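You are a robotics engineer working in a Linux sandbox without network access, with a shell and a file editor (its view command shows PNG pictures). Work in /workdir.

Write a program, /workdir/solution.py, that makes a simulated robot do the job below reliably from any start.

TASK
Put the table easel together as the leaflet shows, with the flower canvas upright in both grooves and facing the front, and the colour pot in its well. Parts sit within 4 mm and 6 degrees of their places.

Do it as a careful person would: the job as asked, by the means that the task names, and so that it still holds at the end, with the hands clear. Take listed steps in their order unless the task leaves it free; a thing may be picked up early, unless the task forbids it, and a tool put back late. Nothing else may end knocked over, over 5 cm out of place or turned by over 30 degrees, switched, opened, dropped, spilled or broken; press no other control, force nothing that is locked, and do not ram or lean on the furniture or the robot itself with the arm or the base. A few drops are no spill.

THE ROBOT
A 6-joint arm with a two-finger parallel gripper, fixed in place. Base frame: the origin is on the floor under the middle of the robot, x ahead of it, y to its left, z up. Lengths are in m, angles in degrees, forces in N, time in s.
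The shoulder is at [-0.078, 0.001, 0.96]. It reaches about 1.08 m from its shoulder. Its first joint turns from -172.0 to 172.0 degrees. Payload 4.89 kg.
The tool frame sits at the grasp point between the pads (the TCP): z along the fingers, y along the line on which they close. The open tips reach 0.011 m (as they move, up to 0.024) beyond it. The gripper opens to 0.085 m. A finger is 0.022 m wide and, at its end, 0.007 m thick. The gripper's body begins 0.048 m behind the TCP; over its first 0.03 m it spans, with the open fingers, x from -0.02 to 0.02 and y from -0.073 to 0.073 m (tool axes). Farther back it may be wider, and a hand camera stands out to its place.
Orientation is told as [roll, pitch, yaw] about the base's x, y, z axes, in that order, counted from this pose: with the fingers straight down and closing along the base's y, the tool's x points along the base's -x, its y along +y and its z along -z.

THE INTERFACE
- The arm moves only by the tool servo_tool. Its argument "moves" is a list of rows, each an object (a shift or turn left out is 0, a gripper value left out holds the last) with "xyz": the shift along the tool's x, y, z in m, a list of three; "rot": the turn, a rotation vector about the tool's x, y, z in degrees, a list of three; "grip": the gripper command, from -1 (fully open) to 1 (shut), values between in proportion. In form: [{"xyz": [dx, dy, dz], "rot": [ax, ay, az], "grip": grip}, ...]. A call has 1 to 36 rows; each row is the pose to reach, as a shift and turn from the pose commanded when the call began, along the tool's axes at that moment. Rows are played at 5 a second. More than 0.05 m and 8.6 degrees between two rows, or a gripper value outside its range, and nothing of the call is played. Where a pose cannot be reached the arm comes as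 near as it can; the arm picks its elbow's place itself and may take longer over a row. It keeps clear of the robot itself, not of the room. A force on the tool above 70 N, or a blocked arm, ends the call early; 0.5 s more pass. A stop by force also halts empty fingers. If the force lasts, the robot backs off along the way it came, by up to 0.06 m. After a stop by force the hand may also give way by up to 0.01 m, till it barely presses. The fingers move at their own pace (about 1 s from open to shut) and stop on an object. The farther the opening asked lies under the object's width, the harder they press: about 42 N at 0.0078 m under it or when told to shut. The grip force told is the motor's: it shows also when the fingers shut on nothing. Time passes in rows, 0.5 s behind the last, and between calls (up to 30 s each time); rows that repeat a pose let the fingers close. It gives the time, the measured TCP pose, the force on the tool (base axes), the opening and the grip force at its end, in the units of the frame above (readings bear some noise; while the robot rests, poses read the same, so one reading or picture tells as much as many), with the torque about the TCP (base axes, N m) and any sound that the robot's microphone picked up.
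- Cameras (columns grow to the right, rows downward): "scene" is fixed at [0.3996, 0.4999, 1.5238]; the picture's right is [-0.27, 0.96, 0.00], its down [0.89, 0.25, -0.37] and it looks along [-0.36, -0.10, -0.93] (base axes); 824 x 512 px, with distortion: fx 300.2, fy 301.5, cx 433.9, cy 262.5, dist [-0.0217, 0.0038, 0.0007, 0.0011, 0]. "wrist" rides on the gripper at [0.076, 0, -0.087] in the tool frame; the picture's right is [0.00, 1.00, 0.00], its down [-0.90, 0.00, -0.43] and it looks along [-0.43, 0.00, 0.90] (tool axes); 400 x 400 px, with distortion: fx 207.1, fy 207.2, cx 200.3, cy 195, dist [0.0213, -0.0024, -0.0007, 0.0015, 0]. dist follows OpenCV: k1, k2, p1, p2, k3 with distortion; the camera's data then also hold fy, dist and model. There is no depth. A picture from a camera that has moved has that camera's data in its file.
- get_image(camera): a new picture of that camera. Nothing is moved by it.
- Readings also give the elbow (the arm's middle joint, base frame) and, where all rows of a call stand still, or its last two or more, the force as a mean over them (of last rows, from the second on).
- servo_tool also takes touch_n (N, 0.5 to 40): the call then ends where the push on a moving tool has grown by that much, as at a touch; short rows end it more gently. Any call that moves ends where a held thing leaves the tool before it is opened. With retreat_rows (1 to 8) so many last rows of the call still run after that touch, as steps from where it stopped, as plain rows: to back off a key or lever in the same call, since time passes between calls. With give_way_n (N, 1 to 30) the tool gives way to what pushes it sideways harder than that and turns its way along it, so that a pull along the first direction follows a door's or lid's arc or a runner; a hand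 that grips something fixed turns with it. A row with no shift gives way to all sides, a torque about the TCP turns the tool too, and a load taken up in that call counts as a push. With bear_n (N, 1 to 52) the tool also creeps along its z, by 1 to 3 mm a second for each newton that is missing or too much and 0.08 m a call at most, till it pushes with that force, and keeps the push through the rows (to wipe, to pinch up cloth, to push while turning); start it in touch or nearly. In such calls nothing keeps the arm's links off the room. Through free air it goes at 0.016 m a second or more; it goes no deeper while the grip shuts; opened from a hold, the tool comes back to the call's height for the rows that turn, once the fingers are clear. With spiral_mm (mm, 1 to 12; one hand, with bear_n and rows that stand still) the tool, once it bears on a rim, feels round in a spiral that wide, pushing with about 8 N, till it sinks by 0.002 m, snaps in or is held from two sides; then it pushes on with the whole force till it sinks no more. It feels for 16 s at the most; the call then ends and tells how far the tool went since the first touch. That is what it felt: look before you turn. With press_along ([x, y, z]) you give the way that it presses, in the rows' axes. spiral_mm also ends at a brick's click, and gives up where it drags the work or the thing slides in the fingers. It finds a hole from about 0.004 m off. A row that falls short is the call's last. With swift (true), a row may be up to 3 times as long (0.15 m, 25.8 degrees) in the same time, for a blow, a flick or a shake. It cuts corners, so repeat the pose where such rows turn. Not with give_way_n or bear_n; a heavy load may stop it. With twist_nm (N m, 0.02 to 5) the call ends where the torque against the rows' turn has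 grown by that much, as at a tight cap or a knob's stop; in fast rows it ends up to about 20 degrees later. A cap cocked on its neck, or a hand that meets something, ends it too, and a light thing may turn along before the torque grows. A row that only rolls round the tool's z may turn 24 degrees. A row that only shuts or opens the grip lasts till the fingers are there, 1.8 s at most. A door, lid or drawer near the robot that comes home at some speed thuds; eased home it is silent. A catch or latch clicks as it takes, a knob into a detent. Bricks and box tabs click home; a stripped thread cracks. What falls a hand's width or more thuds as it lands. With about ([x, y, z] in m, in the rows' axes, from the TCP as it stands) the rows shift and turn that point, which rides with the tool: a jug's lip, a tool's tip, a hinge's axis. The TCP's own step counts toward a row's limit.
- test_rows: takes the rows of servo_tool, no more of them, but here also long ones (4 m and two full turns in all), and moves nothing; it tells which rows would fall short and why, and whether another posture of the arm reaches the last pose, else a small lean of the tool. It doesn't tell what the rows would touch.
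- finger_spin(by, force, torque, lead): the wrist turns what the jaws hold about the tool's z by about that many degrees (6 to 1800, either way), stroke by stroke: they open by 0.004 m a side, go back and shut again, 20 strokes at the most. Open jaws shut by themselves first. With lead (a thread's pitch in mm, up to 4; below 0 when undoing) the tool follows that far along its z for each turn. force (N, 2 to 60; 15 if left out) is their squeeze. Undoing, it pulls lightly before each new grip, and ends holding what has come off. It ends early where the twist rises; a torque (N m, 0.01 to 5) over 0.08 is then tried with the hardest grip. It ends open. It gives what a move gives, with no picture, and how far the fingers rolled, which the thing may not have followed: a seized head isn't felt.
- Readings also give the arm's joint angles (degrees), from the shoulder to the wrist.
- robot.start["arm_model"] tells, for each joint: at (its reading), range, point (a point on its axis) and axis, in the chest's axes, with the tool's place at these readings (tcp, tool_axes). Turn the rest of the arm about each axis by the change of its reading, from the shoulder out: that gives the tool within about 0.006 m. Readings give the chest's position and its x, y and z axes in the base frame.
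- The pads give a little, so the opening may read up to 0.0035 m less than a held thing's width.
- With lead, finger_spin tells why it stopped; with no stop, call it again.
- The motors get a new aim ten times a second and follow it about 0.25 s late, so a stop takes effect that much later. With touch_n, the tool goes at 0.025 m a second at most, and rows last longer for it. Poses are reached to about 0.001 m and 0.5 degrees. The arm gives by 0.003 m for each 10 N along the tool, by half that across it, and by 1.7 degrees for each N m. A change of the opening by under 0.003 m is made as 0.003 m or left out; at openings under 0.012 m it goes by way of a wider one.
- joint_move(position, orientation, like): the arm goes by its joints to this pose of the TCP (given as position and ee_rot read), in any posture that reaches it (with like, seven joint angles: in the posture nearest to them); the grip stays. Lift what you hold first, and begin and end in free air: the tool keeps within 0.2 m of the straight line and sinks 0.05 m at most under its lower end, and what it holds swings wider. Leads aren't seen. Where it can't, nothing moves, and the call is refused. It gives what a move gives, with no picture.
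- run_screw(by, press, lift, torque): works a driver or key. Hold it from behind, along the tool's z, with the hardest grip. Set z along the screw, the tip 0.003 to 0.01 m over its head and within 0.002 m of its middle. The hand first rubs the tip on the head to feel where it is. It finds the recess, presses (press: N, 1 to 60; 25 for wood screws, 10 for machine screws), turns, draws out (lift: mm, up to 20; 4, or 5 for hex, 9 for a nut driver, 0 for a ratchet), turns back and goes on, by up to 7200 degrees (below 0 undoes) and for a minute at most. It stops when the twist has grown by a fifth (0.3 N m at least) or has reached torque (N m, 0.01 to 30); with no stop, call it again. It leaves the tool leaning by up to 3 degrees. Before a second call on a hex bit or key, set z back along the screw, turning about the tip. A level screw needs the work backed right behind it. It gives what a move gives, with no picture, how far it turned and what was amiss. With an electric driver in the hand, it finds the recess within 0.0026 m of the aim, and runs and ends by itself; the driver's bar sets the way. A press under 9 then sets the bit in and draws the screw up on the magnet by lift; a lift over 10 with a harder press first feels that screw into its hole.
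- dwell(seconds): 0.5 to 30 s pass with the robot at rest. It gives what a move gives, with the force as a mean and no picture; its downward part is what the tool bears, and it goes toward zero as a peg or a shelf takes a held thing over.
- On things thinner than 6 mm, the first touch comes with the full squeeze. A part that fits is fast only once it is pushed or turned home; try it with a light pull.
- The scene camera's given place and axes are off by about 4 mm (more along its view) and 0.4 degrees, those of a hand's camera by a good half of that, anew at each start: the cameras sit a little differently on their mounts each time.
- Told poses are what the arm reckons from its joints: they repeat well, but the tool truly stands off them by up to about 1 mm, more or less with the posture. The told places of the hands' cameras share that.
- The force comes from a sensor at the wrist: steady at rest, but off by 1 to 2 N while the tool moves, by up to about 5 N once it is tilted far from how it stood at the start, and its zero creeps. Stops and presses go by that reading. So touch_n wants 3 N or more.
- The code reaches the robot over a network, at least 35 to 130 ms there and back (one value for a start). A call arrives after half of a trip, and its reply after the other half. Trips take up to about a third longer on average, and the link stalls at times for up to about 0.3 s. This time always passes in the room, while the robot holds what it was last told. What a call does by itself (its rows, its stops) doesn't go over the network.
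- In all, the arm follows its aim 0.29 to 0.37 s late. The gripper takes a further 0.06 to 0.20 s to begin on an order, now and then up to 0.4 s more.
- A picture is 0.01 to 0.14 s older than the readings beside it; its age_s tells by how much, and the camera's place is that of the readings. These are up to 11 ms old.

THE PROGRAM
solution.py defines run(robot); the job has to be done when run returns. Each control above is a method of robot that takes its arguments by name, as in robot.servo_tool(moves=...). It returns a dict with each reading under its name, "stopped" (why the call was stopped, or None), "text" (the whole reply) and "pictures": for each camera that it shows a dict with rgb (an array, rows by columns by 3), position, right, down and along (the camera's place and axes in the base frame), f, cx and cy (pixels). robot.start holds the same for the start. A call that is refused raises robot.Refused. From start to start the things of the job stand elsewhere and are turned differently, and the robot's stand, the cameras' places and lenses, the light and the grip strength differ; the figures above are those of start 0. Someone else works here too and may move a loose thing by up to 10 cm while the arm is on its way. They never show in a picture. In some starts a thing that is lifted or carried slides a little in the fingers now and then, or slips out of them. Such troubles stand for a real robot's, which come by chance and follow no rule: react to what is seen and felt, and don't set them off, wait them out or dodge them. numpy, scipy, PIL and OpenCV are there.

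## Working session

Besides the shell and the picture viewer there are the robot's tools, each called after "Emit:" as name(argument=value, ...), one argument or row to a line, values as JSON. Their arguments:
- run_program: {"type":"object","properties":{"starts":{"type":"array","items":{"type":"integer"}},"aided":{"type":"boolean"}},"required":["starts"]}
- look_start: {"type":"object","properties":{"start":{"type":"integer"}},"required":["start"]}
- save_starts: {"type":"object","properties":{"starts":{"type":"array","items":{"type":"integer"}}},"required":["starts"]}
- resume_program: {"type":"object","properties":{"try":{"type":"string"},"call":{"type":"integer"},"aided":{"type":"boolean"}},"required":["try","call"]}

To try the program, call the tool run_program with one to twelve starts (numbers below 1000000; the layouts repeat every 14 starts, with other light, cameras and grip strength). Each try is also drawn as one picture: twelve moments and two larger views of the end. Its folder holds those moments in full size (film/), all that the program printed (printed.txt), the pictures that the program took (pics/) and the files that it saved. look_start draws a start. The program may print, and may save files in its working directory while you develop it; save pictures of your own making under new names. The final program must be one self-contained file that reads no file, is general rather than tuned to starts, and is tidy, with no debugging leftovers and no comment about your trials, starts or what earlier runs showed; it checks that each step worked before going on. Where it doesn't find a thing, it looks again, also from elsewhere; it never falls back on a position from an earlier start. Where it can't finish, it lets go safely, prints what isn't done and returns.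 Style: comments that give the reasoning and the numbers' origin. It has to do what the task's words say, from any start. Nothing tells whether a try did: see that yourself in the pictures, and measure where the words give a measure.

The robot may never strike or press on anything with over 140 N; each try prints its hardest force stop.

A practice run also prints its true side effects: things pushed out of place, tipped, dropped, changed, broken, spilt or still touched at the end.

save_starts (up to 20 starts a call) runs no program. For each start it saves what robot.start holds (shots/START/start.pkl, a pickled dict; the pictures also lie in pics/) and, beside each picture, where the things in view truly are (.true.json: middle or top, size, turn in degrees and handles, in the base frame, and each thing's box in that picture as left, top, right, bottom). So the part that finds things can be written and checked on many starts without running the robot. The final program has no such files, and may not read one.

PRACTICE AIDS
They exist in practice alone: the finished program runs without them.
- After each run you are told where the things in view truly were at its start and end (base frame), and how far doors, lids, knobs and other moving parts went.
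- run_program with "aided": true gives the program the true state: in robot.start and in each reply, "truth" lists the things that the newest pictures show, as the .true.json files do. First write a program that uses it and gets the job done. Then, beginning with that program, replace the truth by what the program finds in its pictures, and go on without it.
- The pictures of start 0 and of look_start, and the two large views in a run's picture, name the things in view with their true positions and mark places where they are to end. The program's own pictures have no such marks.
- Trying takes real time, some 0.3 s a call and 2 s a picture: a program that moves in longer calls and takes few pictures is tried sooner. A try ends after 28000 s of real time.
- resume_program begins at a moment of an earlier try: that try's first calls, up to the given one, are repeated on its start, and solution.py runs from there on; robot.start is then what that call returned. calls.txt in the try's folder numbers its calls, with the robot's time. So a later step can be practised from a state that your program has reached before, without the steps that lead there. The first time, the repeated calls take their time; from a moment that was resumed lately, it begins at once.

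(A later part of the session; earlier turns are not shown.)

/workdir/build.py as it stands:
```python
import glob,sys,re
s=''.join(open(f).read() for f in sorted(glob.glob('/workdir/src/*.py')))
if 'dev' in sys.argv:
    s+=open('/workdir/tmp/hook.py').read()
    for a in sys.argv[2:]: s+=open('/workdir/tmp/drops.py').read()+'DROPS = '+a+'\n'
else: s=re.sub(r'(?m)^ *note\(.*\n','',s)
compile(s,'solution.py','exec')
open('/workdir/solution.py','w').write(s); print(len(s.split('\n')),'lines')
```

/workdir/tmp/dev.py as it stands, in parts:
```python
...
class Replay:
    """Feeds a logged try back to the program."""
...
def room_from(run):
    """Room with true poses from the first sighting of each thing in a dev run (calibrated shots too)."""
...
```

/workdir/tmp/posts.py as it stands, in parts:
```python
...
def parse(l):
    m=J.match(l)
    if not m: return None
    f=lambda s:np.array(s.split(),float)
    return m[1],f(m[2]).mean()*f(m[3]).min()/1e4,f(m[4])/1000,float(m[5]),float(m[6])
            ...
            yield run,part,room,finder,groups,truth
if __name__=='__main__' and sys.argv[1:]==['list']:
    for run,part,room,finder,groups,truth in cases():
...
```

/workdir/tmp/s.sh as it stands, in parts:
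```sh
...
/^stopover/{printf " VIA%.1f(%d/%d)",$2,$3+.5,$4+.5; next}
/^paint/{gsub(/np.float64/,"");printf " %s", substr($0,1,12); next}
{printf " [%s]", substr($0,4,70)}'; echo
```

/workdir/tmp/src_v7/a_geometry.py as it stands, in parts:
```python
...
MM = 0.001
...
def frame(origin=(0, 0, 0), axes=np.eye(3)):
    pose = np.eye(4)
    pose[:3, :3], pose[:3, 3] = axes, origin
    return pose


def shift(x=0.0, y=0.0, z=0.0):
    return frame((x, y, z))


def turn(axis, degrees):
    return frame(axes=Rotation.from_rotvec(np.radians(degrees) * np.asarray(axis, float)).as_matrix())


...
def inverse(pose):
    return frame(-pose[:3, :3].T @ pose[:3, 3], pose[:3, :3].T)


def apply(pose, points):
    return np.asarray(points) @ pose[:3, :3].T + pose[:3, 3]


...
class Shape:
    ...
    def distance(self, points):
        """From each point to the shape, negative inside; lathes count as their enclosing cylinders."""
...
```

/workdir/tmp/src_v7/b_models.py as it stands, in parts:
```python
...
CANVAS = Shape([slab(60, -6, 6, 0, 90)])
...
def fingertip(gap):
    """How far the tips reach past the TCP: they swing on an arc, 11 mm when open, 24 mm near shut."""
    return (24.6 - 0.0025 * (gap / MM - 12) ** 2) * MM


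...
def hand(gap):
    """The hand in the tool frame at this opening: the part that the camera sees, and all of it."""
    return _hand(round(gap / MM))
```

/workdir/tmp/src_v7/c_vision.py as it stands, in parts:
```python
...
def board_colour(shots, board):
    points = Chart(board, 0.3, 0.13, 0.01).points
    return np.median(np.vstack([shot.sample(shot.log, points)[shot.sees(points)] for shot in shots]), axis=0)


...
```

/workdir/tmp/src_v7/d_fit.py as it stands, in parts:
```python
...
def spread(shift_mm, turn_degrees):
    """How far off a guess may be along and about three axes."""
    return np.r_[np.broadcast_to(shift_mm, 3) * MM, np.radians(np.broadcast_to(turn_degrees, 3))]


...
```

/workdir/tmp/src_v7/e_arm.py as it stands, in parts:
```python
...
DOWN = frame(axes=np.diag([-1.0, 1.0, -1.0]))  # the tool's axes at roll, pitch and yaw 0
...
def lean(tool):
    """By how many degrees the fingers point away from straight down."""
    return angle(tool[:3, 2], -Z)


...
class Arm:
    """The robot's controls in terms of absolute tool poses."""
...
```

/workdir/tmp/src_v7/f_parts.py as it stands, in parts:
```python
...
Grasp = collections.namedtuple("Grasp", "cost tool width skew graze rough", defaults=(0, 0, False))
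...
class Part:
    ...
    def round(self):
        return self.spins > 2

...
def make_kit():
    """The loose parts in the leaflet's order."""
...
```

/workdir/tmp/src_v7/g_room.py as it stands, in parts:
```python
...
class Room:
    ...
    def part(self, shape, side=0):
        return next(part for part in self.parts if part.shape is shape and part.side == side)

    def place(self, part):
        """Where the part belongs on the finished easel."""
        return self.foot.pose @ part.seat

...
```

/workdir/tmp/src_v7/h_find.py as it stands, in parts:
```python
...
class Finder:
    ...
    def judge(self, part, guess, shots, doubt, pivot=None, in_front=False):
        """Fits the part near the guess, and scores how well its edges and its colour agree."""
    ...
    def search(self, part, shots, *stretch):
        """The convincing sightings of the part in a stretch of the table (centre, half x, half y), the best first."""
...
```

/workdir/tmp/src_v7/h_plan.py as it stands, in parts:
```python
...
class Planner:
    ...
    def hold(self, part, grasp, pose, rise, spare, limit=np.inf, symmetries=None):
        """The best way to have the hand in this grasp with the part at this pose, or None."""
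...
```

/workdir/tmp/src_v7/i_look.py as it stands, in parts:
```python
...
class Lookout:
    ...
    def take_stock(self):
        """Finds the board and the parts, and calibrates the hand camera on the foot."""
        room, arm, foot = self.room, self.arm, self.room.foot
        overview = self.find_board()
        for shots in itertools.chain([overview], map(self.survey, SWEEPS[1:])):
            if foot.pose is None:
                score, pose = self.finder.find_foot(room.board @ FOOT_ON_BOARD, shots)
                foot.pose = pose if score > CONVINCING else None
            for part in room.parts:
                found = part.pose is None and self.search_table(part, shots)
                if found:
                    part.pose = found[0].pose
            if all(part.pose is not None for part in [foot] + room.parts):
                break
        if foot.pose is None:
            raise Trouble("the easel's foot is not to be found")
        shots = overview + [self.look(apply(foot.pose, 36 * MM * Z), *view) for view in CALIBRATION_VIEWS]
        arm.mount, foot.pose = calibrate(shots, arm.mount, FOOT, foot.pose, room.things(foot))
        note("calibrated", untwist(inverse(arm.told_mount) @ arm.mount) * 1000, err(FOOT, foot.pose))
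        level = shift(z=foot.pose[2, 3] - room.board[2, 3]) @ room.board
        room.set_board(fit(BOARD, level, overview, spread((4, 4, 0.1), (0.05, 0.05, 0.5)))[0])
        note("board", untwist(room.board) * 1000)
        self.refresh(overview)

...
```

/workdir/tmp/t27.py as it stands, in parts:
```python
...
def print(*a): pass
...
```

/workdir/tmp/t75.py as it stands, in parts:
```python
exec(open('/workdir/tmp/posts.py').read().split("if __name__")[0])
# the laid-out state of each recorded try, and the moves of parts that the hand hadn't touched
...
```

View /workdir/tmp/a.png

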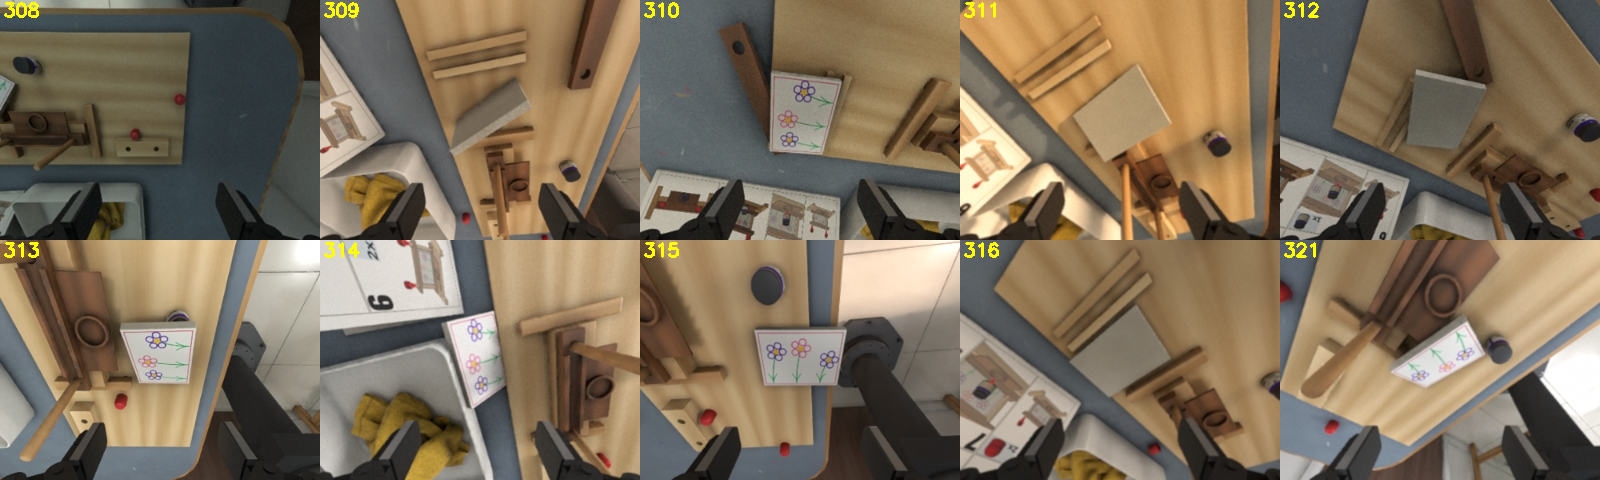

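```bash
cd /workdir && cat > tmp/fc.py <<'EOF'
exec(open('/workdir/tmp/posts.py').read().split("if __name__")[0])
def canvases(runs=None):
    """room at the moment after each drop of the canvas, with its true pose and the shots since"""
    for f in sorted(glob.glob('/workdir/runs/04[5-9]*/trace.txt')+glob.glob('/workdir/runs/05*/trace.txt')):
        run=f.split('/')[-2];L=open(f).read().split('\n')
        if runs and not any(r in run for r in runs): continue
        ks=[k for k,l in enumerate(L) if l.startswith('DROP canvas')]
        if not ks or not any(l.startswith('calibrated') for l in L): continue
        k=ks[0];arm,room,S=room_from(run);room.arm=Arm(Replay(run));room.arm.mount=arm.mount
        for l in L[:k]:
            j=parse(l)
            if j and j[1]>.55 and j[2][2]>.7 and j[0]!='foot':
                p=next(p for p in room.parts if p.name==j[0]);p.pose=frame(j[2])@turn(Z,j[4])@turn(X,90*round(j[3]/90))@frame(-p.shape.middle)
        for p in room.parts[:3]: p.pose=room.place(p);p.seated=True
        c=room.part(CANVAS);c.upset=True;c.pose=None
        F=Finder(room,board_colour([s for s in S[:6] if s.tool is not None][1:4],room.board))
        after=[S[int(l.split()[-1])-1] for l in L[k:] if 'picture' in l and l.startswith('   #')][1:]
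        m=re.search(r'LANDED flower canvas \[(.*?)\] tilt (\S+) yaw (\S+)',' '.join(L[k:]))
        centre=apply(room.foot.pose,np.array(m[1].split(),float)/1000)
        fall=[l for l in L if l.startswith('FALLEN')]
        pose=room.board@np.array(eval(fall[0][fall[0].index('[['):])) if fall else None
        if pose is None or np.linalg.norm(apply(pose,CANVAS.middle)-centre)>.006:
            gs=[frame(centre)@turn(Z,float(m[3]))@turn(X,s*float(m[2]))@frame(-CANVAS.middle) for s in (1,-1)]
            pose=max((F.judge(c,g,after[:7],spread(2,4),g@frame(CANVAS.middle)) for g in gs),key=lambda s:s.score).pose
        yield run,room,c,F,pose,after,int([l for l in L[k:] if 'dwell' in l][0].split()[0][1:])
EOF
cat > tmp/t80.py <<'EOF'
exec(open('/workdir/tmp/fc.py').read())
MAX_LEAN=70
def scoops():
    out=[]
    for edge,(half,length) in zip((0,180,90,-90),((45,60),(45,60),(60,45),(60,45))):
        rim=frame(CANVAS.middle)@turn(Y,edge)@shift(z=half*MM)
        for skew,bite,along,side,flip in itertools.product((0,15,30,45),(14,9,5),(0,.35,-.35,.7,-.7),(0,180),(0,180)):
            s,c=np.sin(np.radians(skew)),np.cos(np.radians(skew));w=(12+bite*s)/c*MM
            base=rim@shift(along*length*MM)@turn(Z,side)
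            tool=base@shift(y=6*MM)@turn(X,skew)@shift(y=-w/2)@turn(Z,flip)@DOWN@shift(z=bite*MM-fingertip(w))
            out.append((edge,bite,along,Grasp(skew/10+(14-bite)/3+2*abs(along),tool,w,skew,0,True)))
    return out
G=scoops();c=make_kit()[3]
def fits(g): return hand(g.width+8*MM)[1].distance(apply(inverse(g.tool),CANVAS.skin)).min()
print(len(G),np.percentile([fits(g[3]) for g in G],[0,50,100])*1000)
for run,room,c,F,pose,after,call in canvases():
    c.pose=pose;P=Planner(room);t=time.process_time()
    H=[(h.cost+g.cost,e,b,a,g.skew,round(lean(h.tool))) for e,b,a,g in G if (h:=P.hold(c,g,pose,.06,(12*MM,7*MM)))]
    print(run,call,len(H),[(round(h[0],1),*h[1:]) for h in sorted(H)[:3]],'min lean',min([h[-1] for h in H],default=None),'%.0fs'%(time.process_time()-t),flush=True)
EOF
python3 tmp/t80.py 2>&1 | sed 's/np.float64//g'
```

```text
960 [3.32  3.987 4.118]
045_start308 136 2 [((19.5), 90, 5, 0.35, 45, 46), ((20.0), 90, 5, 0.35, 45, 46)] min lean 46 1s
045_start309 116 116 [((0.4), 0, 14, 0, 0, 0), ((0.4), 0, 14, 0, 0, 0), ((0.4), 0, 14, 0, 0, 0)] min lean 0 5s
045_start310 116 14 [((16.1), 90, 9, -0.35, 45, 46), ((16.1), 90, 9, 0, 45, 46), ((16.7), 90, 5, 0, 45, 46)] min lean 46 1s
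045_start311 116 30 [((12.5), 180, 5, -0.7, 45, 20), ((13.4), 180, 9, -0.7, 45, 20), ((14.3), 90, 14, 0.35, 45, 50)] min lean 20 2s
045_start312 116 8 [((12.3), 90, 14, -0.7, 45, 35), ((13.1), 90, 14, -0.35, 45, 35), ((13.9), 90, 9, -0.7, 45, 35)] min lean 35 1s
045_start313 116 84 [((9.3), 90, 14, 0.35, 45, 23), ((10.0), 90, 14, 0.7, 45, 23), ((11.0), 90, 9, 0.35, 45, 23)] min lean 23 6s
045_start314 116 0 [] min lean None 0s
045_start315 116 15 [((15.7), -90, 9, 0.35, 45, 45), ((16.4), -90, 5, 0, 45, 45), ((16.4), -90, 9, 0.7, 45, 45)] min lean 45 1s
045_start316 116 0 [] min lean None 0s
045_start321 116 26 [((14.5), 90, 14, -0.35, 45, 53), ((15.5), 90, 14, -0.35, 45, 53), ((16.2), 90, 9, -0.35, 45, 53)] min lean 53 4s
```

```bash
cd /workdir && ls src tmp | head -150 && python3 build.py && cmp solution.py tmp/solution_v7.py && echo same && python3 tmp/lint.py; awk 'length>120' solution.py | wc -l; wc solution.py src/*
```

```text
src:
a_geometry.py
b_models.py
c_vision.py
d_fit.py
e_arm.py
f_parts.py
g_room.py
h_find.py
h_plan.py
i_look.py
j_hand.py
k_job.py

tmp:
a.png
b.png
b.sh
bad_clamp_bar.pkl
bad_colour_pot.pkl
bad_ledge.pkl
bad_right_knob.pkl
bar170.pkl
c.sh
c9.npy
cal.py
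cur.py
d.sh
dev.py
dims.py
drops.py
e1.py
e2.py
e3.py
e4.py
e40.py
e41.py
e42.py
ed.py
faces.pkl
fallen_posts.pkl
fallen_true.pkl
fc.py
flip.py
fp.py
h.py
held_a.pkl
held_b.pkl
hook.py
insp_a.pkl
insp_b.pkl
k.py
k2.py
laid.pkl
lib0.py
lib1.py
lint.py
m.py
mc.py
meas.py
meas2.py
mont.py
mounts.pkl
o0.txt
o1.txt
p152.pkl
pf.py
pics.py
plant.py
posts.py
posts2.py
replay.py
replay_024_start107.txt
replay_024_start108.txt
resume.py
s.sh
sc0.png
sc12.png
sc4.png
sc8.png
solution_v5.py
solution_v7.py
src_v1
src_v2
src_v3
src_v4
src_v5
src_v5b
src_v6a
src_v6b
src_v7
stop.py
t1.py
t10.py
t11.py
t12.py
t13.py
t14.py
t15.py
t16.py
t17.py
t18.py
t19.py
t2.py
t20.py
t21.py
t22.py
t23.py
t24.py
t25.py
t26.py
t27.py
t28.py
t3.py
t30.py
t31.py
t32.py
t33.py
t34.py
t35.py
t36.py
t4.py
t40.py
t41.py
t42.py
t43.py
t44.py
t45.py
t5.py
t50.py
t51.py
t52.py
t53.py
t54.py
t55.py
t56.py
t57.py
t58.py
t59.py
t6.py
t60.py
t61.py
t62.py
t63.py
t64.py
t65.py
t66.py
t7.py
t70.py
t71.py
2095 lines
same
unused def __post_init__
['open']
0
  2094  14341 113010 solution.py
   225   1304  10449 src/a_geometry.py
    71    605   3668 src/b_models.py
   157    992   8326 src/c_vision.py
   136    985   7614 src/d_fit.py
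   144    878   7232 src/e_arm.py
   122   1074   6934 src/f_parts.py
   181   1210   9369 src/g_room.py
   217   1786  14387 src/h_find.py
   175   1273  10185 src/h_plan.py
   223   1416  12352 src/i_look.py
   334   2387  18216 src/j_hand.py
   124    552   5650 src/k_job.py
  4203  28803 227392 total
```

```bash
cd /workdir && cat src/a_geometry.py src/b_models.py src/e_arm.py src/f_parts.py
```

```text
"""Puts the table easel together in the leaflet's order: posts, ledge, canvas, clamp bar, knobs, colour pot.

Every part has a solid model. Colour tells roughly where a part is; fitting the model's edges to
pictures from the hand camera tells its pose to about half a millimetre. The same models keep the
hand clear of things. Each part is measured just before it is taken, watched while it is carried,
lowered into its seat by feel, and measured again on the easel before the next one is fetched.
A part that has been moved or has fallen is searched for and taken anew.

Lengths are in m unless a place says mm, angles in degrees, forces in N.
"""
import collections
import contextlib
import dataclasses
import functools
import itertools

import cv2
import numpy as np
from scipy import ndimage
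from scipy.spatial.transform import Rotation

MM = 0.001
X, Y, Z = np.eye(3)


class Trouble(Exception):
    """A step did not work out; the caller may look again and retry."""


# ----------------------------------------------------------------------------
# Rigid frames, as 4 x 4 matrices
# ----------------------------------------------------------------------------

def frame(origin=(0, 0, 0), axes=np.eye(3)):
    pose = np.eye(4)
    pose[:3, :3], pose[:3, 3] = axes, origin
    return pose


def shift(x=0.0, y=0.0, z=0.0):
    return frame((x, y, z))


def turn(axis, degrees):
    return frame(axes=Rotation.from_rotvec(np.radians(degrees) * np.asarray(axis, float)).as_matrix())


def twist(six):
    """A shift (m) and a rotation vector (rad) as a frame."""
    return frame(six[:3], Rotation.from_rotvec(six[3:]).as_matrix())


def untwist(pose):
    return np.r_[pose[:3, 3], Rotation.from_matrix(pose[:3, :3]).as_rotvec()]


def inverse(pose):
    return frame(-pose[:3, :3].T @ pose[:3, 3], pose[:3, :3].T)


def apply(pose, points):
    return np.asarray(points) @ pose[:3, :3].T + pose[:3, 3]


def unit(vectors):
    return vectors / np.maximum(np.linalg.norm(vectors, axis=-1, keepdims=True), 1e-12)


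def heading(pose):
    """The direction of the frame's x axis seen from above, in degrees."""
    return np.degrees(np.arctan2(pose[1, 0], pose[0, 0]))


def angle(a, b):
    return np.degrees(np.arccos(np.clip(unit(a) @ unit(b), -1, 1)))


def apart(a, b):
    return np.linalg.norm(a[:3, 3] - b[:3, 3])


def line(a, b, step):
    """Evenly spaced frames from just after a up to b."""
    count, change = max(1, int(np.ceil(apart(a, b) / step))), untwist(inverse(a) @ b)
    return [a @ twist(change * k / count) for k in range(1, count + 1)]


def upended(pose, direction):
    """The frame swung the short way, about its origin, till its z points along direction."""
    swing = Rotation.align_vectors([direction], [pose[:3, 2]])[0]
    return frame(pose[:3, 3], swing.as_matrix() @ pose[:3, :3])


# ----------------------------------------------------------------------------
# Solid models, which serve both to find things in pictures and to keep clear of them
# ----------------------------------------------------------------------------

class Shape:
    """A union of simple solids, given in mm.

    boxes:  (x0, x1, y0, y1, z0, z1)
    lathes: (x, y, outline), convex bodies turned about z; outline lists (radius, z) upward
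    rims:   (x, y, z, radius), the mouths of holes
    """

    def __init__(self, boxes=(), lathes=(), rims=(), spacing=3.0):
        self.boxes = np.array(boxes, float).reshape(-1, 3, 2) * MM
        self.lathes = [(np.array([x, y, 0.0]) * MM, np.array(outline, float) * MM) for x, y, outline in lathes]
        self.rims = np.array(rims, float).reshape(-1, 4) * MM
        self.spacing = spacing * MM
        self.sharp = self._sharp_edges()
        self.hulls = [np.array(list(itertools.product(*box))) for box in self.boxes]
        self.hulls += [np.vstack([self._ring(centre + z * Z, r, 16)[0] for r, z in outline])
                       for centre, outline in self.lathes]
        self.corners = np.vstack(self.hulls)
        self.middle = (self.corners.min(0) + self.corners.max(0)) / 2
        self.radius = np.linalg.norm(self.corners - self.middle, axis=1).max()

    def skin(self):
        """Points all over the surface, 7 mm apart at most."""
        def marks(low, high):
            return np.linspace(low, high, int(np.ceil((high - low) / (7 * MM))) + 1)

        found = []
        for box in self.boxes:
            grid = np.stack(np.meshgrid(*(marks(*span) for span in box)), -1).reshape(-1, 3)
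            found.append(grid[np.isclose(grid[:, :, None], box).any((1, 2))])
        for centre, outline in self.lathes:
            radius = outline[:, 0].max()
            found += [self._ring(centre + z * Z, radius, max(12, int(radius / MM)))[0]
                      for z in marks(outline[0, 1], outline[-1, 1])]
        points = np.vstack(found)
        return points[self.distance(points) > -0.1 * MM]

    def core(self):
        """Points well inside the shape: wherever they are seen from, the picture has the shape's colour."""
        points = np.random.default_rng(0).uniform(self.corners.min(0), self.corners.max(0), (4000, 3))
        return points[self.distance(points) < -2 * MM][:200]

    def resting(self, up):
        """The pose in which the shape stands on the origin with this axis of its own upward."""
        pose = frame(axes=Rotation.align_vectors([Z], [up])[0].as_matrix())
        return shift(*-apply(pose, self.middle)[:2], -apply(pose, self.corners)[:, 2].min()) @ pose

    def _ring(self, centre, radius, count=None):
        count = count or max(24, int(2 * np.pi * radius / self.spacing))
        phi = np.arange(count) * 2 * np.pi / count
        outward = np.c_[np.cos(phi), np.sin(phi), 0 * phi]
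        return centre + radius * outward, np.cross(Z, outward)

    def _sharp_edges(self):
        """Points and tangents along the rims and along those box edges that are no flat seams."""
        found = [np.zeros((2, 0, 3))] + [self._ring(rim[:3], rim[3]) for rim in self.rims]
        for box, k in itertools.product(self.boxes, range(3)):
            i, j = (k + 1) % 3, (k + 2) % 3
            count = max(1, round((box[k, 1] - box[k, 0]) / self.spacing))
            for a, b in itertools.product(box[i], box[j]):
                points = np.zeros((count, 3))
                points[:, i], points[:, j] = a, b
                points[:, k] = box[k, 0] + (np.arange(count) + 0.5) / count * (box[k, 1] - box[k, 0])
                # At a true edge one or three of the four quadrants round it are solid.
                solid = sum(self.distance(points + 0.1 * MM * (u * np.eye(3)[i] + v * np.eye(3)[j])) < 0
                            for u in (-1, 1) for v in (-1, 1))
                points = points[solid % 2 == 1]
                found.append((points, np.tile(np.eye(3)[k], (len(points), 1))))
        return [np.vstack(column) for column in zip(*found)]

    def _turned_edges(self, centre, outline, eye):
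        """Where a lathe turns away from the eye, and its sharp circles that face the eye."""
        profile = np.vstack([[0, outline[0, 1]], outline, [0, outline[-1, 1]]])
        normals = unit(np.diff(profile, axis=0) @ [[0, -1], [1, 0]])
        eye = eye - centre
        for k, (r, z) in enumerate(outline):
            points, tangents = self._ring(z * Z, r)
            radial = np.cross(tangents, Z) @ eye - r
            below, above = (n[0] * radial + n[1] * (eye[2] - z) > 0 for n in normals[k:k + 2])
            keep = below | above if normals[k] @ normals[k + 1] < 0.6 else below ^ above
            yield centre + points[keep], tangents[keep]
        for (r0, z0), (r1, z1), n in zip(outline, outline[1:], normals[1:]):
            cosine = (r0 - n[1] * (eye[2] - z0) / max(n[0], 1e-6)) / max(np.hypot(*eye[:2]), 1e-6)
            if abs(cosine) < 1:
                for phi in np.arctan2(eye[1], eye[0]) + np.arccos(cosine) * np.array([-1, 1]):
                    outward = np.array([np.cos(phi), np.sin(phi), 0])
                    start, run = r0 * outward + z0 * Z, (r1 - r0) * outward + (z1 - z0) * Z
                    count = max(1, round(np.linalg.norm(run) / self.spacing))
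                    yield (centre + start + np.outer((np.arange(count) + 0.5) / count, run),
                           np.tile(unit(run), (count, 1)))

    def edges(self, eye):
        """Points and tangents of the edges that show from the eye (all in the shape's frame)."""
        points, tangents = self.sharp
        facing = self.distance(points + 0.5 * MM * unit(eye - points)) > -0.01 * MM
        found = [(points[facing], tangents[facing])]
        for centre, outline in self.lathes:
            found += self._turned_edges(centre, outline, eye)
        points, tangents = (np.vstack(column) for column in zip(*found))
        seen = ~self.hides(points, eye, boxes_only=True)
        return points[seen], tangents[seen]

    def hides(self, points, eye, margin=-0.05 * MM, boxes_only=False):
        """Which of the points lie behind this shape, grown by the margin, as seen from the eye."""
        def blocks(box, points):
            rays = eye - points + 1e-12
            a, b = (box[:, 0] - margin - points) / rays, (box[:, 1] + margin - points) / rays
            enter, leave = np.minimum(a, b).max(1), np.maximum(a, b).min(1)
            return (enter < leave) & (leave > 0) & (enter < 1)

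        hidden = blocks(np.c_[self.corners.min(0), self.corners.max(0)], points)
        hulls, doubtful = self.hulls[:len(self.boxes) if boxes_only else None], points[hidden]
        hidden[hidden] = np.any([blocks(np.c_[hull.min(0), hull.max(0)], doubtful) for hull in hulls], axis=0)
        return hidden

    def distance(self, points):
        """From each point to the shape, negative inside; lathes count as their enclosing cylinders."""
        nearest = np.full(points.shape[:-1], np.inf)
        gaps = [np.maximum(box[:, 0] - points, points - box[:, 1]) for box in self.boxes]
        for centre, outline in self.lathes:
            radial = np.linalg.norm((points - centre)[..., :2], axis=-1) - outline[:, 0].max()
            axial = np.maximum(outline[0, 1] - points[..., 2], points[..., 2] - outline[-1, 1])
            gaps.append(np.stack([radial, axial], -1))
        for gap in gaps:
            nearest = np.minimum(nearest, np.linalg.norm(np.maximum(gap, 0), axis=-1) + np.minimum(gap.max(-1), 0))
        return nearest


# ----------------------------------------------------------------------------
# The kit. Sizes were measured with the hand camera. Each part has its origin at its
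# underside; x runs to the right as seen from the easel's front, y to the back, z up.
# ----------------------------------------------------------------------------

def slab(half_width, y0, y1, z0, z1):
    return (-half_width, half_width, y0, y1, z0, z1)


def hole_pair(z, radius):
    return [(side * 72, 0, z, radius) for side in (-1, 1)]


PITCH = 72 * MM        # from the easel's middle to either post
POST_LENGTH = 170 * MM
SOCKET_DEPTH = 30 * MM
END_FOR_END = shift(z=POST_LENGTH) @ turn(X, 180)  # a post serves either way up
KNOB_HEIGHT = 27 * MM  # to the touch
WELL = np.array([0, -40.5, 5]) * MM  # the well's floor, on the ledge

BOARD = Shape([slab(330, -150, 150, -9, 0)], spacing=8)  # its origin is on its top face
POST_STAND = Shape([slab(63, -20, 20, 0, 30)])
CANVAS_STAND = Shape([slab(65, 7, 14, 0, 13), slab(65, -14, -7, 0, 13)])
FOOT = Shape([slab(95, -33.7, 18, 4, 36), (95, 114.3, -74.3, 59.3, 0, 22), (-114.3, -95, -74.3, 59.3, 0, 22)],
             rims=hole_pair(36, 6.2))
POST = Shape(lathes=[(0, 0, [(4.8, 0), (5.9, 1.5), (5.9, 168.5), (4.8, 170)])], spacing=2)
LEDGE = Shape([slab(92, -14, 14, 0, 14), slab(62, 7, 14, 14, 20), slab(62, -14, -7, 14, 20), slab(60, -62, -14, 0, 5)],
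              lathes=[(0, -40.5, [(20, 5.1), (20, 12.5)])],
              rims=hole_pair(0, 6.8) + hole_pair(14, 6.8) + [(0, -40.5, 12.5, 16.6)])
CANVAS = Shape([slab(60, -6, 6, 0, 90)])
BAR = Shape([slab(92, -14, 14, 6, 20), slab(62, 7, 14, 0, 6), slab(62, -14, -7, 0, 6)],
            rims=hole_pair(6, 6.8) + hole_pair(20, 6.8))
KNOB = Shape(lathes=[(0, 0, [(11.7, 0), (11.7, 20), (8.9, 26.3)])], rims=[(0, 0, 0, 7)], spacing=2)
POT = Shape(lathes=[(0, 0, [(15.6, 0), (15.6, 23.3)]), (0, 0, [(14.4, 29), (14.4, 39)])], spacing=2)

# The table round the board, and space to keep out of behind it: the tub, the leaning leaflet, the wall.
TABLE = Shape([slab(900, -190, 500, -60, -9)], spacing=500)
BACKGROUND = Shape([(-217, 117, 213, 480, -9, 80), (125, 600, 170, 480, -9, 60), (125, 600, 192, 480, 60, 150),
                    (125, 600, 224, 480, 150, 280), slab(900, 480, 600, -9, 900)], spacing=500)

# The two stands are part of the work board. The foot is loose; its usual place only tells where to look first.
FOOT_ON_BOARD = shift(0, 0.060)
POST_STAND_ON_BOARD = shift(-0.225, 0.090)
CANVAS_STAND_ON_BOARD = shift(0.240, 0.065) @ turn(Z, -90)
USUAL_BOARD_HEIGHT = 0.749  # a 0.74 m table and the 9 mm board; the true height is measured


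def fingertip(gap):
    """How far the tips reach past the TCP: they swing on an arc, 11 mm when open, 24 mm near shut."""
    return (24.6 - 0.0025 * (gap / MM - 12) ** 2) * MM


@functools.cache
def _hand(gap):
    inner, tip = gap / 2, fingertip(gap * MM) / MM
    side = [(-11, 11, inner, inner + 7.5, tip - 14, tip),
            (-11, 11, inner, inner + 13, tip - 38, tip - 14),
            (-20, 20, inner + 2, inner + 26, tip - 58, tip - 38),
            (-20, 20, inner * 0.7, 62 + gap * 0.14, -85, tip - 58)]
    fingers = side + [(x0, x1, -y1, -y0, z0, z1) for x0, x1, y0, y1, z0, z1 in side]
    palm = [(-20, 20, -35, 35, -85, -52)]
    body = [(0, 0, [(38, -200), (38, -78)])]
    rear = [(-55, -33, -18, 18, -125, -85), (38, 70, -5, 5, -125, -100), (62, 100, -15, 15, -118, -80)]
    return Shape(fingers + palm, spacing=50), Shape(fingers + palm + rear, body, spacing=50)


def hand(gap):
    """The hand in the tool frame at this opening: the part that the camera sees, and all of it."""
    return _hand(round(gap / MM))


# ----------------------------------------------------------------------------
# The arm
# ----------------------------------------------------------------------------

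DOWN = frame(axes=np.diag([-1.0, 1.0, -1.0]))  # the tool's axes at roll, pitch and yaw 0
FULL_OPENING = 85 * MM
ROWS_PER_CALL = 36


def lean(tool):
    """By how many degrees the fingers point away from straight down."""
    return angle(tool[:3, 2], -Z)


def swing_and_yaw(tool):
    """A tool's axes as a turn about the vertical (degrees), followed by a lean (rotation vector)."""
    plumb = upended(tool, -Z)
    return untwist(tool @ inverse(plumb))[3:], heading(plumb @ DOWN)


def between(a, b, step, step_degrees, yaw_change=None):
    """Evenly spaced tool poses from just after a up to b."""
    (swing_a, yaw_a), (swing_b, yaw_b) = swing_and_yaw(a), swing_and_yaw(b)
    yaw = (yaw_b - yaw_a + 180) % 360 - 180
    if yaw_change is not None:
        yaw += 360 * round((yaw_change - yaw) / 360)
    turned = abs(yaw) + np.degrees(np.linalg.norm(swing_b - swing_a))
    count = max(1, int(np.ceil(max(apart(a, b) / step, turned / step_degrees) - 1e-6)))
    return [twist(np.r_[a[:3, 3] + t * (b - a)[:3, 3], swing_a + t * (swing_b - swing_a)])
            @ turn(Z, yaw_a + t * yaw) @ DOWN for t in np.arange(1, count + 1) / count]


Posture = collections.namedtuple("Posture", "base elbow roll links")


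class Arm:
    """The robot's controls in terms of absolute tool poses."""

    def __init__(self, robot):
        self.robot = robot
        self._read(robot.start)
        self.aim = self.tool
        self.told_mount = inverse(self.tool) @ camera_frame(robot.start["pictures"]["wrist"])
        self.mount = self.told_mount
        # The link lengths, from the joints' axes. The list's third entry is no real joint.
        model = robot.start["arm_model"]
        point, axis = np.array(model["point"]), np.array(model["axis"])
        self.limits = np.array(model["range"], float)
        self.shoulder = point[0] + robot.start["chest position"]
        self.upper, self.fore = (np.linalg.norm(np.cross(axis[1], point[b] - point[a])) for a, b in ((1, 3), (3, 4)))
        self.sideways = abs(axis[1] @ (point[5] - point[0]))
        self.wrist = abs(axis[5] @ (point[6] - point[5]))
        self.hand_length = abs(axis[6] @ (model["tcp"] - point[5]))

    def _read(self, reply):
        axes = Rotation.from_euler("xyz", reply["ee_rot"], degrees=True).as_matrix()
        self.tool = frame(reply["position"], axes) @ DOWN
        self.gap = reply["finger_gap"]

    def posture(self, tool):
        """The joints (degrees) with the elbow up and points along the wrist, or None if out of reach."""
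        pointing = tool[:3, 2]
        wrist = tool[:3, 3] - self.hand_length * pointing
        out = wrist - self.shoulder
        if np.hypot(*out[:2]) < 2 * self.sideways:
            return None
        base = np.arctan2(out[1], out[0]) - np.arcsin(self.sideways / np.hypot(*out[:2]))
        ahead = np.array([np.cos(base), np.sin(base), 0])
        left = np.cross(Z, ahead)
        dip = np.arctan2(-pointing[2], pointing @ ahead)
        across = np.sin(dip) * ahead + np.cos(dip) * Z
        inner = wrist - self.wrist * across
        far, high = (inner - self.shoulder) @ ahead, (inner - self.shoulder)[2]
        cosine = (far ** 2 + high ** 2 - self.upper ** 2 - self.fore ** 2) / (2 * self.upper * self.fore)
        elbow = np.arccos(np.clip(cosine, -1, 1))
        upper = np.arctan2(far, high) - np.arctan2(self.fore * np.sin(elbow), self.upper + self.fore * np.cos(elbow))
        roll = np.arctan2(np.cross(-across, tool[:3, 0]) @ pointing, -across @ tool[:3, 0])
        joints = np.degrees([base, upper, 0, elbow, upper + elbow + np.pi / 2 - dip, np.arccos(pointing @ left), roll])
        # Some degrees are kept in hand at each limit, and more where the arm would lose a freedom.
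        spare = np.array([5, 5, -1, 12, 5, 20, 4])
        if (joints < self.limits[:, 0] + spare).any() or (joints > self.limits[:, 1] - spare).any() or joints[5] < 25:
            return None
        if joints[1] < -12:  # leaning further back, the arm meets its own stand
            return None
        forearm = inner - self.sideways * left
        back = np.sin(upper + elbow) * ahead + np.cos(upper + elbow) * Z
        links = [wrist, wrist + 0.05 * pointing, inner, forearm] + [forearm - d * back for d in (0.07, 0.14, 0.21)]
        return Posture(joints[0], joints[3], joints[6], np.array(links))

    def _servo(self, moves, **options):
        try:
            reply = self.robot.servo_tool(moves=moves, **options)
        except self.robot.Refused as refusal:
            raise Trouble(f"the robot refused a move ({refusal})") from refusal
        self._read(reply)
        return reply

    def play(self, poses, **options):
        """Goes through the poses, a row each. Returns why the robot stopped early, or None."""
        for first in range(0, len(poses), ROWS_PER_CALL):
            batch = poses[first:first + ROWS_PER_CALL]
            steps = [untwist(inverse(self.aim) @ pose) for pose in batch]
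            reply = self._servo([{"xyz": s[:3].tolist(), "rot": np.degrees(s[3:]).tolist()} for s in steps], **options)
            self._track_aim([self.aim] + batch, reply)
            if reply["stopped"]:
                return reply["stopped"]
            if apart(self.tool, batch[-1]) > 8 * MM:
                return "the arm fell short"
        return None

    def _track_aim(self, poses, reply):
        """Rows count from the commanded pose. Keeping track of it spares each move the last one's error."""
        if "on the row's line" in reply["text"]:
            passed = [pose for a, b in zip(poses, poses[1:]) for pose in between(a, b, 0.2 * MM, 1)]
            self.aim = min(passed, key=lambda pose: apart(pose, self.tool))
        elif reply["stopped"] or "now the measured" in reply["text"]:
            self.aim = self.tool
        else:
            error = untwist(inverse(poses[-1]) @ self.tool)
            astray = np.linalg.norm(error[:3]) > 4 * MM or np.linalg.norm(error[3:]) > np.radians(2)
            self.aim = poses[-1] @ twist(error * (1 if astray else 0.1))

    def glide(self, target, step=20 * MM):
        """A straight move; the last row is repeated so that the arm has settled when it ends."""
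        return self.play(between(self.aim, target, step, 6) + [target])

    def creep(self, target, touch, step=4 * MM):
        """A slow straight move that ends at a touch of that many newtons."""
        return self.play(between(self.aim, target, step, 1.5), touch_n=touch)

    def grip(self, opening):
        self._servo([{"grip": float(np.clip(1 - 2 * opening / FULL_OPENING, -1, 1))}])

    def shoot(self):
        picture = self.robot.get_image(camera="wrist")["pictures"]["wrist"]
        # The camera's axes are told more finely than the tool's angles.
        tool = frame(self.tool[:3, 3], (camera_frame(picture) @ inverse(self.told_mount))[:3, :3])
        return Shot(picture, tool @ self.mount, tool, self.gap)

    def scene(self):
        picture = self.robot.get_image(camera="scene")["pictures"]["scene"]
        return Shot(picture, camera_frame(picture))


# ----------------------------------------------------------------------------
# The loose parts: how each is held and where it goes
# ----------------------------------------------------------------------------

# By how much the fingers may open beyond a part's width, the best first.
SPARE_TO_TAKE = (26 * MM, 12 * MM)
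SPARE_TO_PUT = (14 * MM, 8 * MM)
SPARE_IN_CORNER = (12 * MM, 8 * MM)
LEANS = range(-45, 46, 15)

# tool: the tool's pose in the part's frame; graze: how much deeper the tips go, though they may then touch the floor;
# rough: the pads meet the part at any angle, and may turn it as they shut
Grasp = collections.namedtuple("Grasp", "cost tool width skew graze rough", defaults=(0, 0, False))


def pinches(width, spots, tilts, depths, flips=(0,), skews=(0,), asides=(0,), closing=np.eye(4), cost=0):
    """Grasps from the part's top that close along its y axis, unless `closing` turns them.

    The hand tilts about the closing line. Its tips reach a depth past a spot, and lie aside of it (all in mm).
    A skewed hand leans across the closing line too: it reaches farther, but holds the part by its edges.
    The first of each list of choices is the best one.
    """
    grasps = []
    for (i, spot), (j, depth), (k, flip), tilt, skew, aside in itertools.product(
            enumerate(spots), enumerate(depths), enumerate(flips), tilts, skews, asides):
        # The pads, 22 mm wide, have to reach 3 mm past a round part's axis, or they squeeze the part out.
        if depth * abs(np.sin(np.radians(tilt))) + (11 - abs(aside)) * abs(np.cos(np.radians(tilt))) > 2.9:
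            tool = (frame(np.array(spot) * MM) @ closing @ turn(X, skew) @ turn(Y, tilt) @ turn(Z, flip)
                    @ DOWN @ shift(aside * MM, 0, depth * MM - fingertip(width * MM)))
            worse = 0.7 * ((i + 1) // 2) + 0.8 * j + 0.3 * k + abs(skew) / 5 + abs(aside) / 7
            grasps.append(Grasp(cost + worse, tool, width * MM, skew))
    return grasps


@dataclasses.dataclass(eq=False)
class Part:
    name: str
    shape: Shape
    material: str
    rests: list       # which of its axes may point up while it lies loose, in the order of their use for mounting it
    spins: int        # how many turns about its z look alike; 24 stands for a round part
    grasps: list
    seat: np.ndarray  # its place on the finished easel, in the foot's frame
    entry: float      # how far above the seat it first meets its holes, groove or well
    side: int = 0     # -1 or 1 for the left or the right post and its knob
    pose: np.ndarray = None  # as last seen; None while it is lost or in the hand
    seated: bool = False
    upset: bool = False      # it may have fallen, and may then lie any way
    tried: list = dataclasses.field(default_factory=list)  # the tool poses in which the hand has gone for it

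    def __post_init__(self):
        self.grasps = list(filter(self.fits_hand, self.grasps))

    def fits_hand(self, grasp):
        """Whether the grasp leaves room for the rest of the part, with the fingers open and nearly shut on it."""
        skin = apply(inverse(grasp.tool), self.shape.skin)
        return all(hand(min(grasp.width + spare, FULL_OPENING))[1].distance(skin).min() > 0.5 * MM
                   for spare in SPARE_TO_TAKE + (3 * MM,) * (not grasp.skew))

    @property
    def round(self):
        return self.spins > 2

    def symmetries(self):
        """The turns that leave the part as it was."""
        spins = [turn(Z, 360 * k / self.spins) for k in range(self.spins)]
        return spins + [END_FOR_END @ spin for spin in spins if self.shape is POST]

    @property
    def coloured(self):
        """Points that show the material's colour. Of the pot only the lid does; its label is white."""
        core = self.shape.core
        return core[core[:, 2] > 24 * MM] if self.shape is POT else core

    def rank(self, pose):
        """Which of its rests the part is in at this pose; one past the last if it leans."""
        up = pose[2, :3]
        up = np.array([np.hypot(*up[:2]), 0, up[2]]) if self.round else up
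        return next((k for k, rest in enumerate(self.rests) if angle(up, rest) < 10), len(self.rests))


def make_kit():
    """The loose parts in the leaflet's order."""
    any_tilt, skews = range(-165, 181, 15), (0, 12, -12, 18, -18, 26, -26)
    # For a part that has toppled: from its underside, or from any side with the fingers on its top and its underside.
    both, inverted, all_round, flatwise = (0, 180), (135, 180, -135), range(-135, 181, 45), turn(X, 90)

    def post(name, side):
        tilts = [tilt for tilt in range(-120, 121, 15) if tilt not in (30, 45)]  # at these the camera sees it end-on
        grasps = pinches(12, [(0, 0, 148)], tilts, (16, 8, 3, -2, -5))
        return Part(name, POST, "beech", [X], 24, grasps, shift(side * PITCH, 0, 6 * MM), 30 * MM, side)

    def knob(name, side):
        grasps = pinches(24, [(0, 0, 10)], any_tilt, (7.5, 6, 4, 1), asides=(0, 5, -5))
        return Part(name, KNOB, "red", [Z, X, -Z], 24, grasps, shift(side * PITCH, 0, 162 * MM), 14 * MM, side)

    def along(height):
        return [(x, 0, height) for x in (0, 18, -18, 36, -36, 50, -50)]

    # Spanned from its tray's edge to its back, the ledge hangs level. By its well it is held off its centre of mass.
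    # By its rails or its ends it can only be moved about the board, as the camera would come down on a post.
    ends = [(77, 0, 7), (-77, 0, 7)]
    # The tray's edge is 5 mm high, and a pad climbs over it unless it gets well over 3 mm of that.
    grasps = ([grasp._replace(graze=2 * MM) for grasp in pinches(76, [(0, -24, 8)], [0], [6], both)]
              + pinches(76, [(0, -24, 0)], inverted, (11, 7), both)
              + pinches(40, [(0, -40.5, 9)], [0], [3], both, closing=turn(Z, -90), cost=12)
              + pinches(28, along(14)[3:], LEANS, (6, 3, 0), both, skews, cost=3)
              + pinches(28, ends, all_round, (5, -3), both, cost=9)
              + pinches(14, ends, all_round, (6, 0, -6), both, closing=flatwise, cost=9))
    ledge = Part("ledge", LEDGE, "walnut", [Z, X, -X, -Z, -Y], 1, grasps, shift(z=36 * MM), 140 * MM)
    canvas = Part("canvas", CANVAS, "canvas", [Z], 1, pinches(12, along(74), LEANS, (14, 6), both),
                  shift(z=50 * MM), 6 * MM)
    grasps = (pinches(28, along(12), LEANS, (9, 6, 3), skews=skews) + pinches(28, along(6), inverted, (6, 3))
              + pinches(20, along(10), all_round, (6, 3), both, closing=flatwise))
    bar = Part("clamp bar", BAR, "walnut", [Z, X, -X, -Z, Y, -Y], 2, grasps, shift(z=134 * MM), 36 * MM)
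    pot = Part("colour pot", POT, "pot", [Z, X, -Z], 24, pinches(31, [(0, 0, 20)], any_tilt, (6, 4, 1)),
               ledge.seat @ frame(WELL), 7.5 * MM)
    return [post("right post", 1), post("left post", -1), ledge, canvas, bar,
            knob("right knob", 1), knob("left knob", -1), pot]
```

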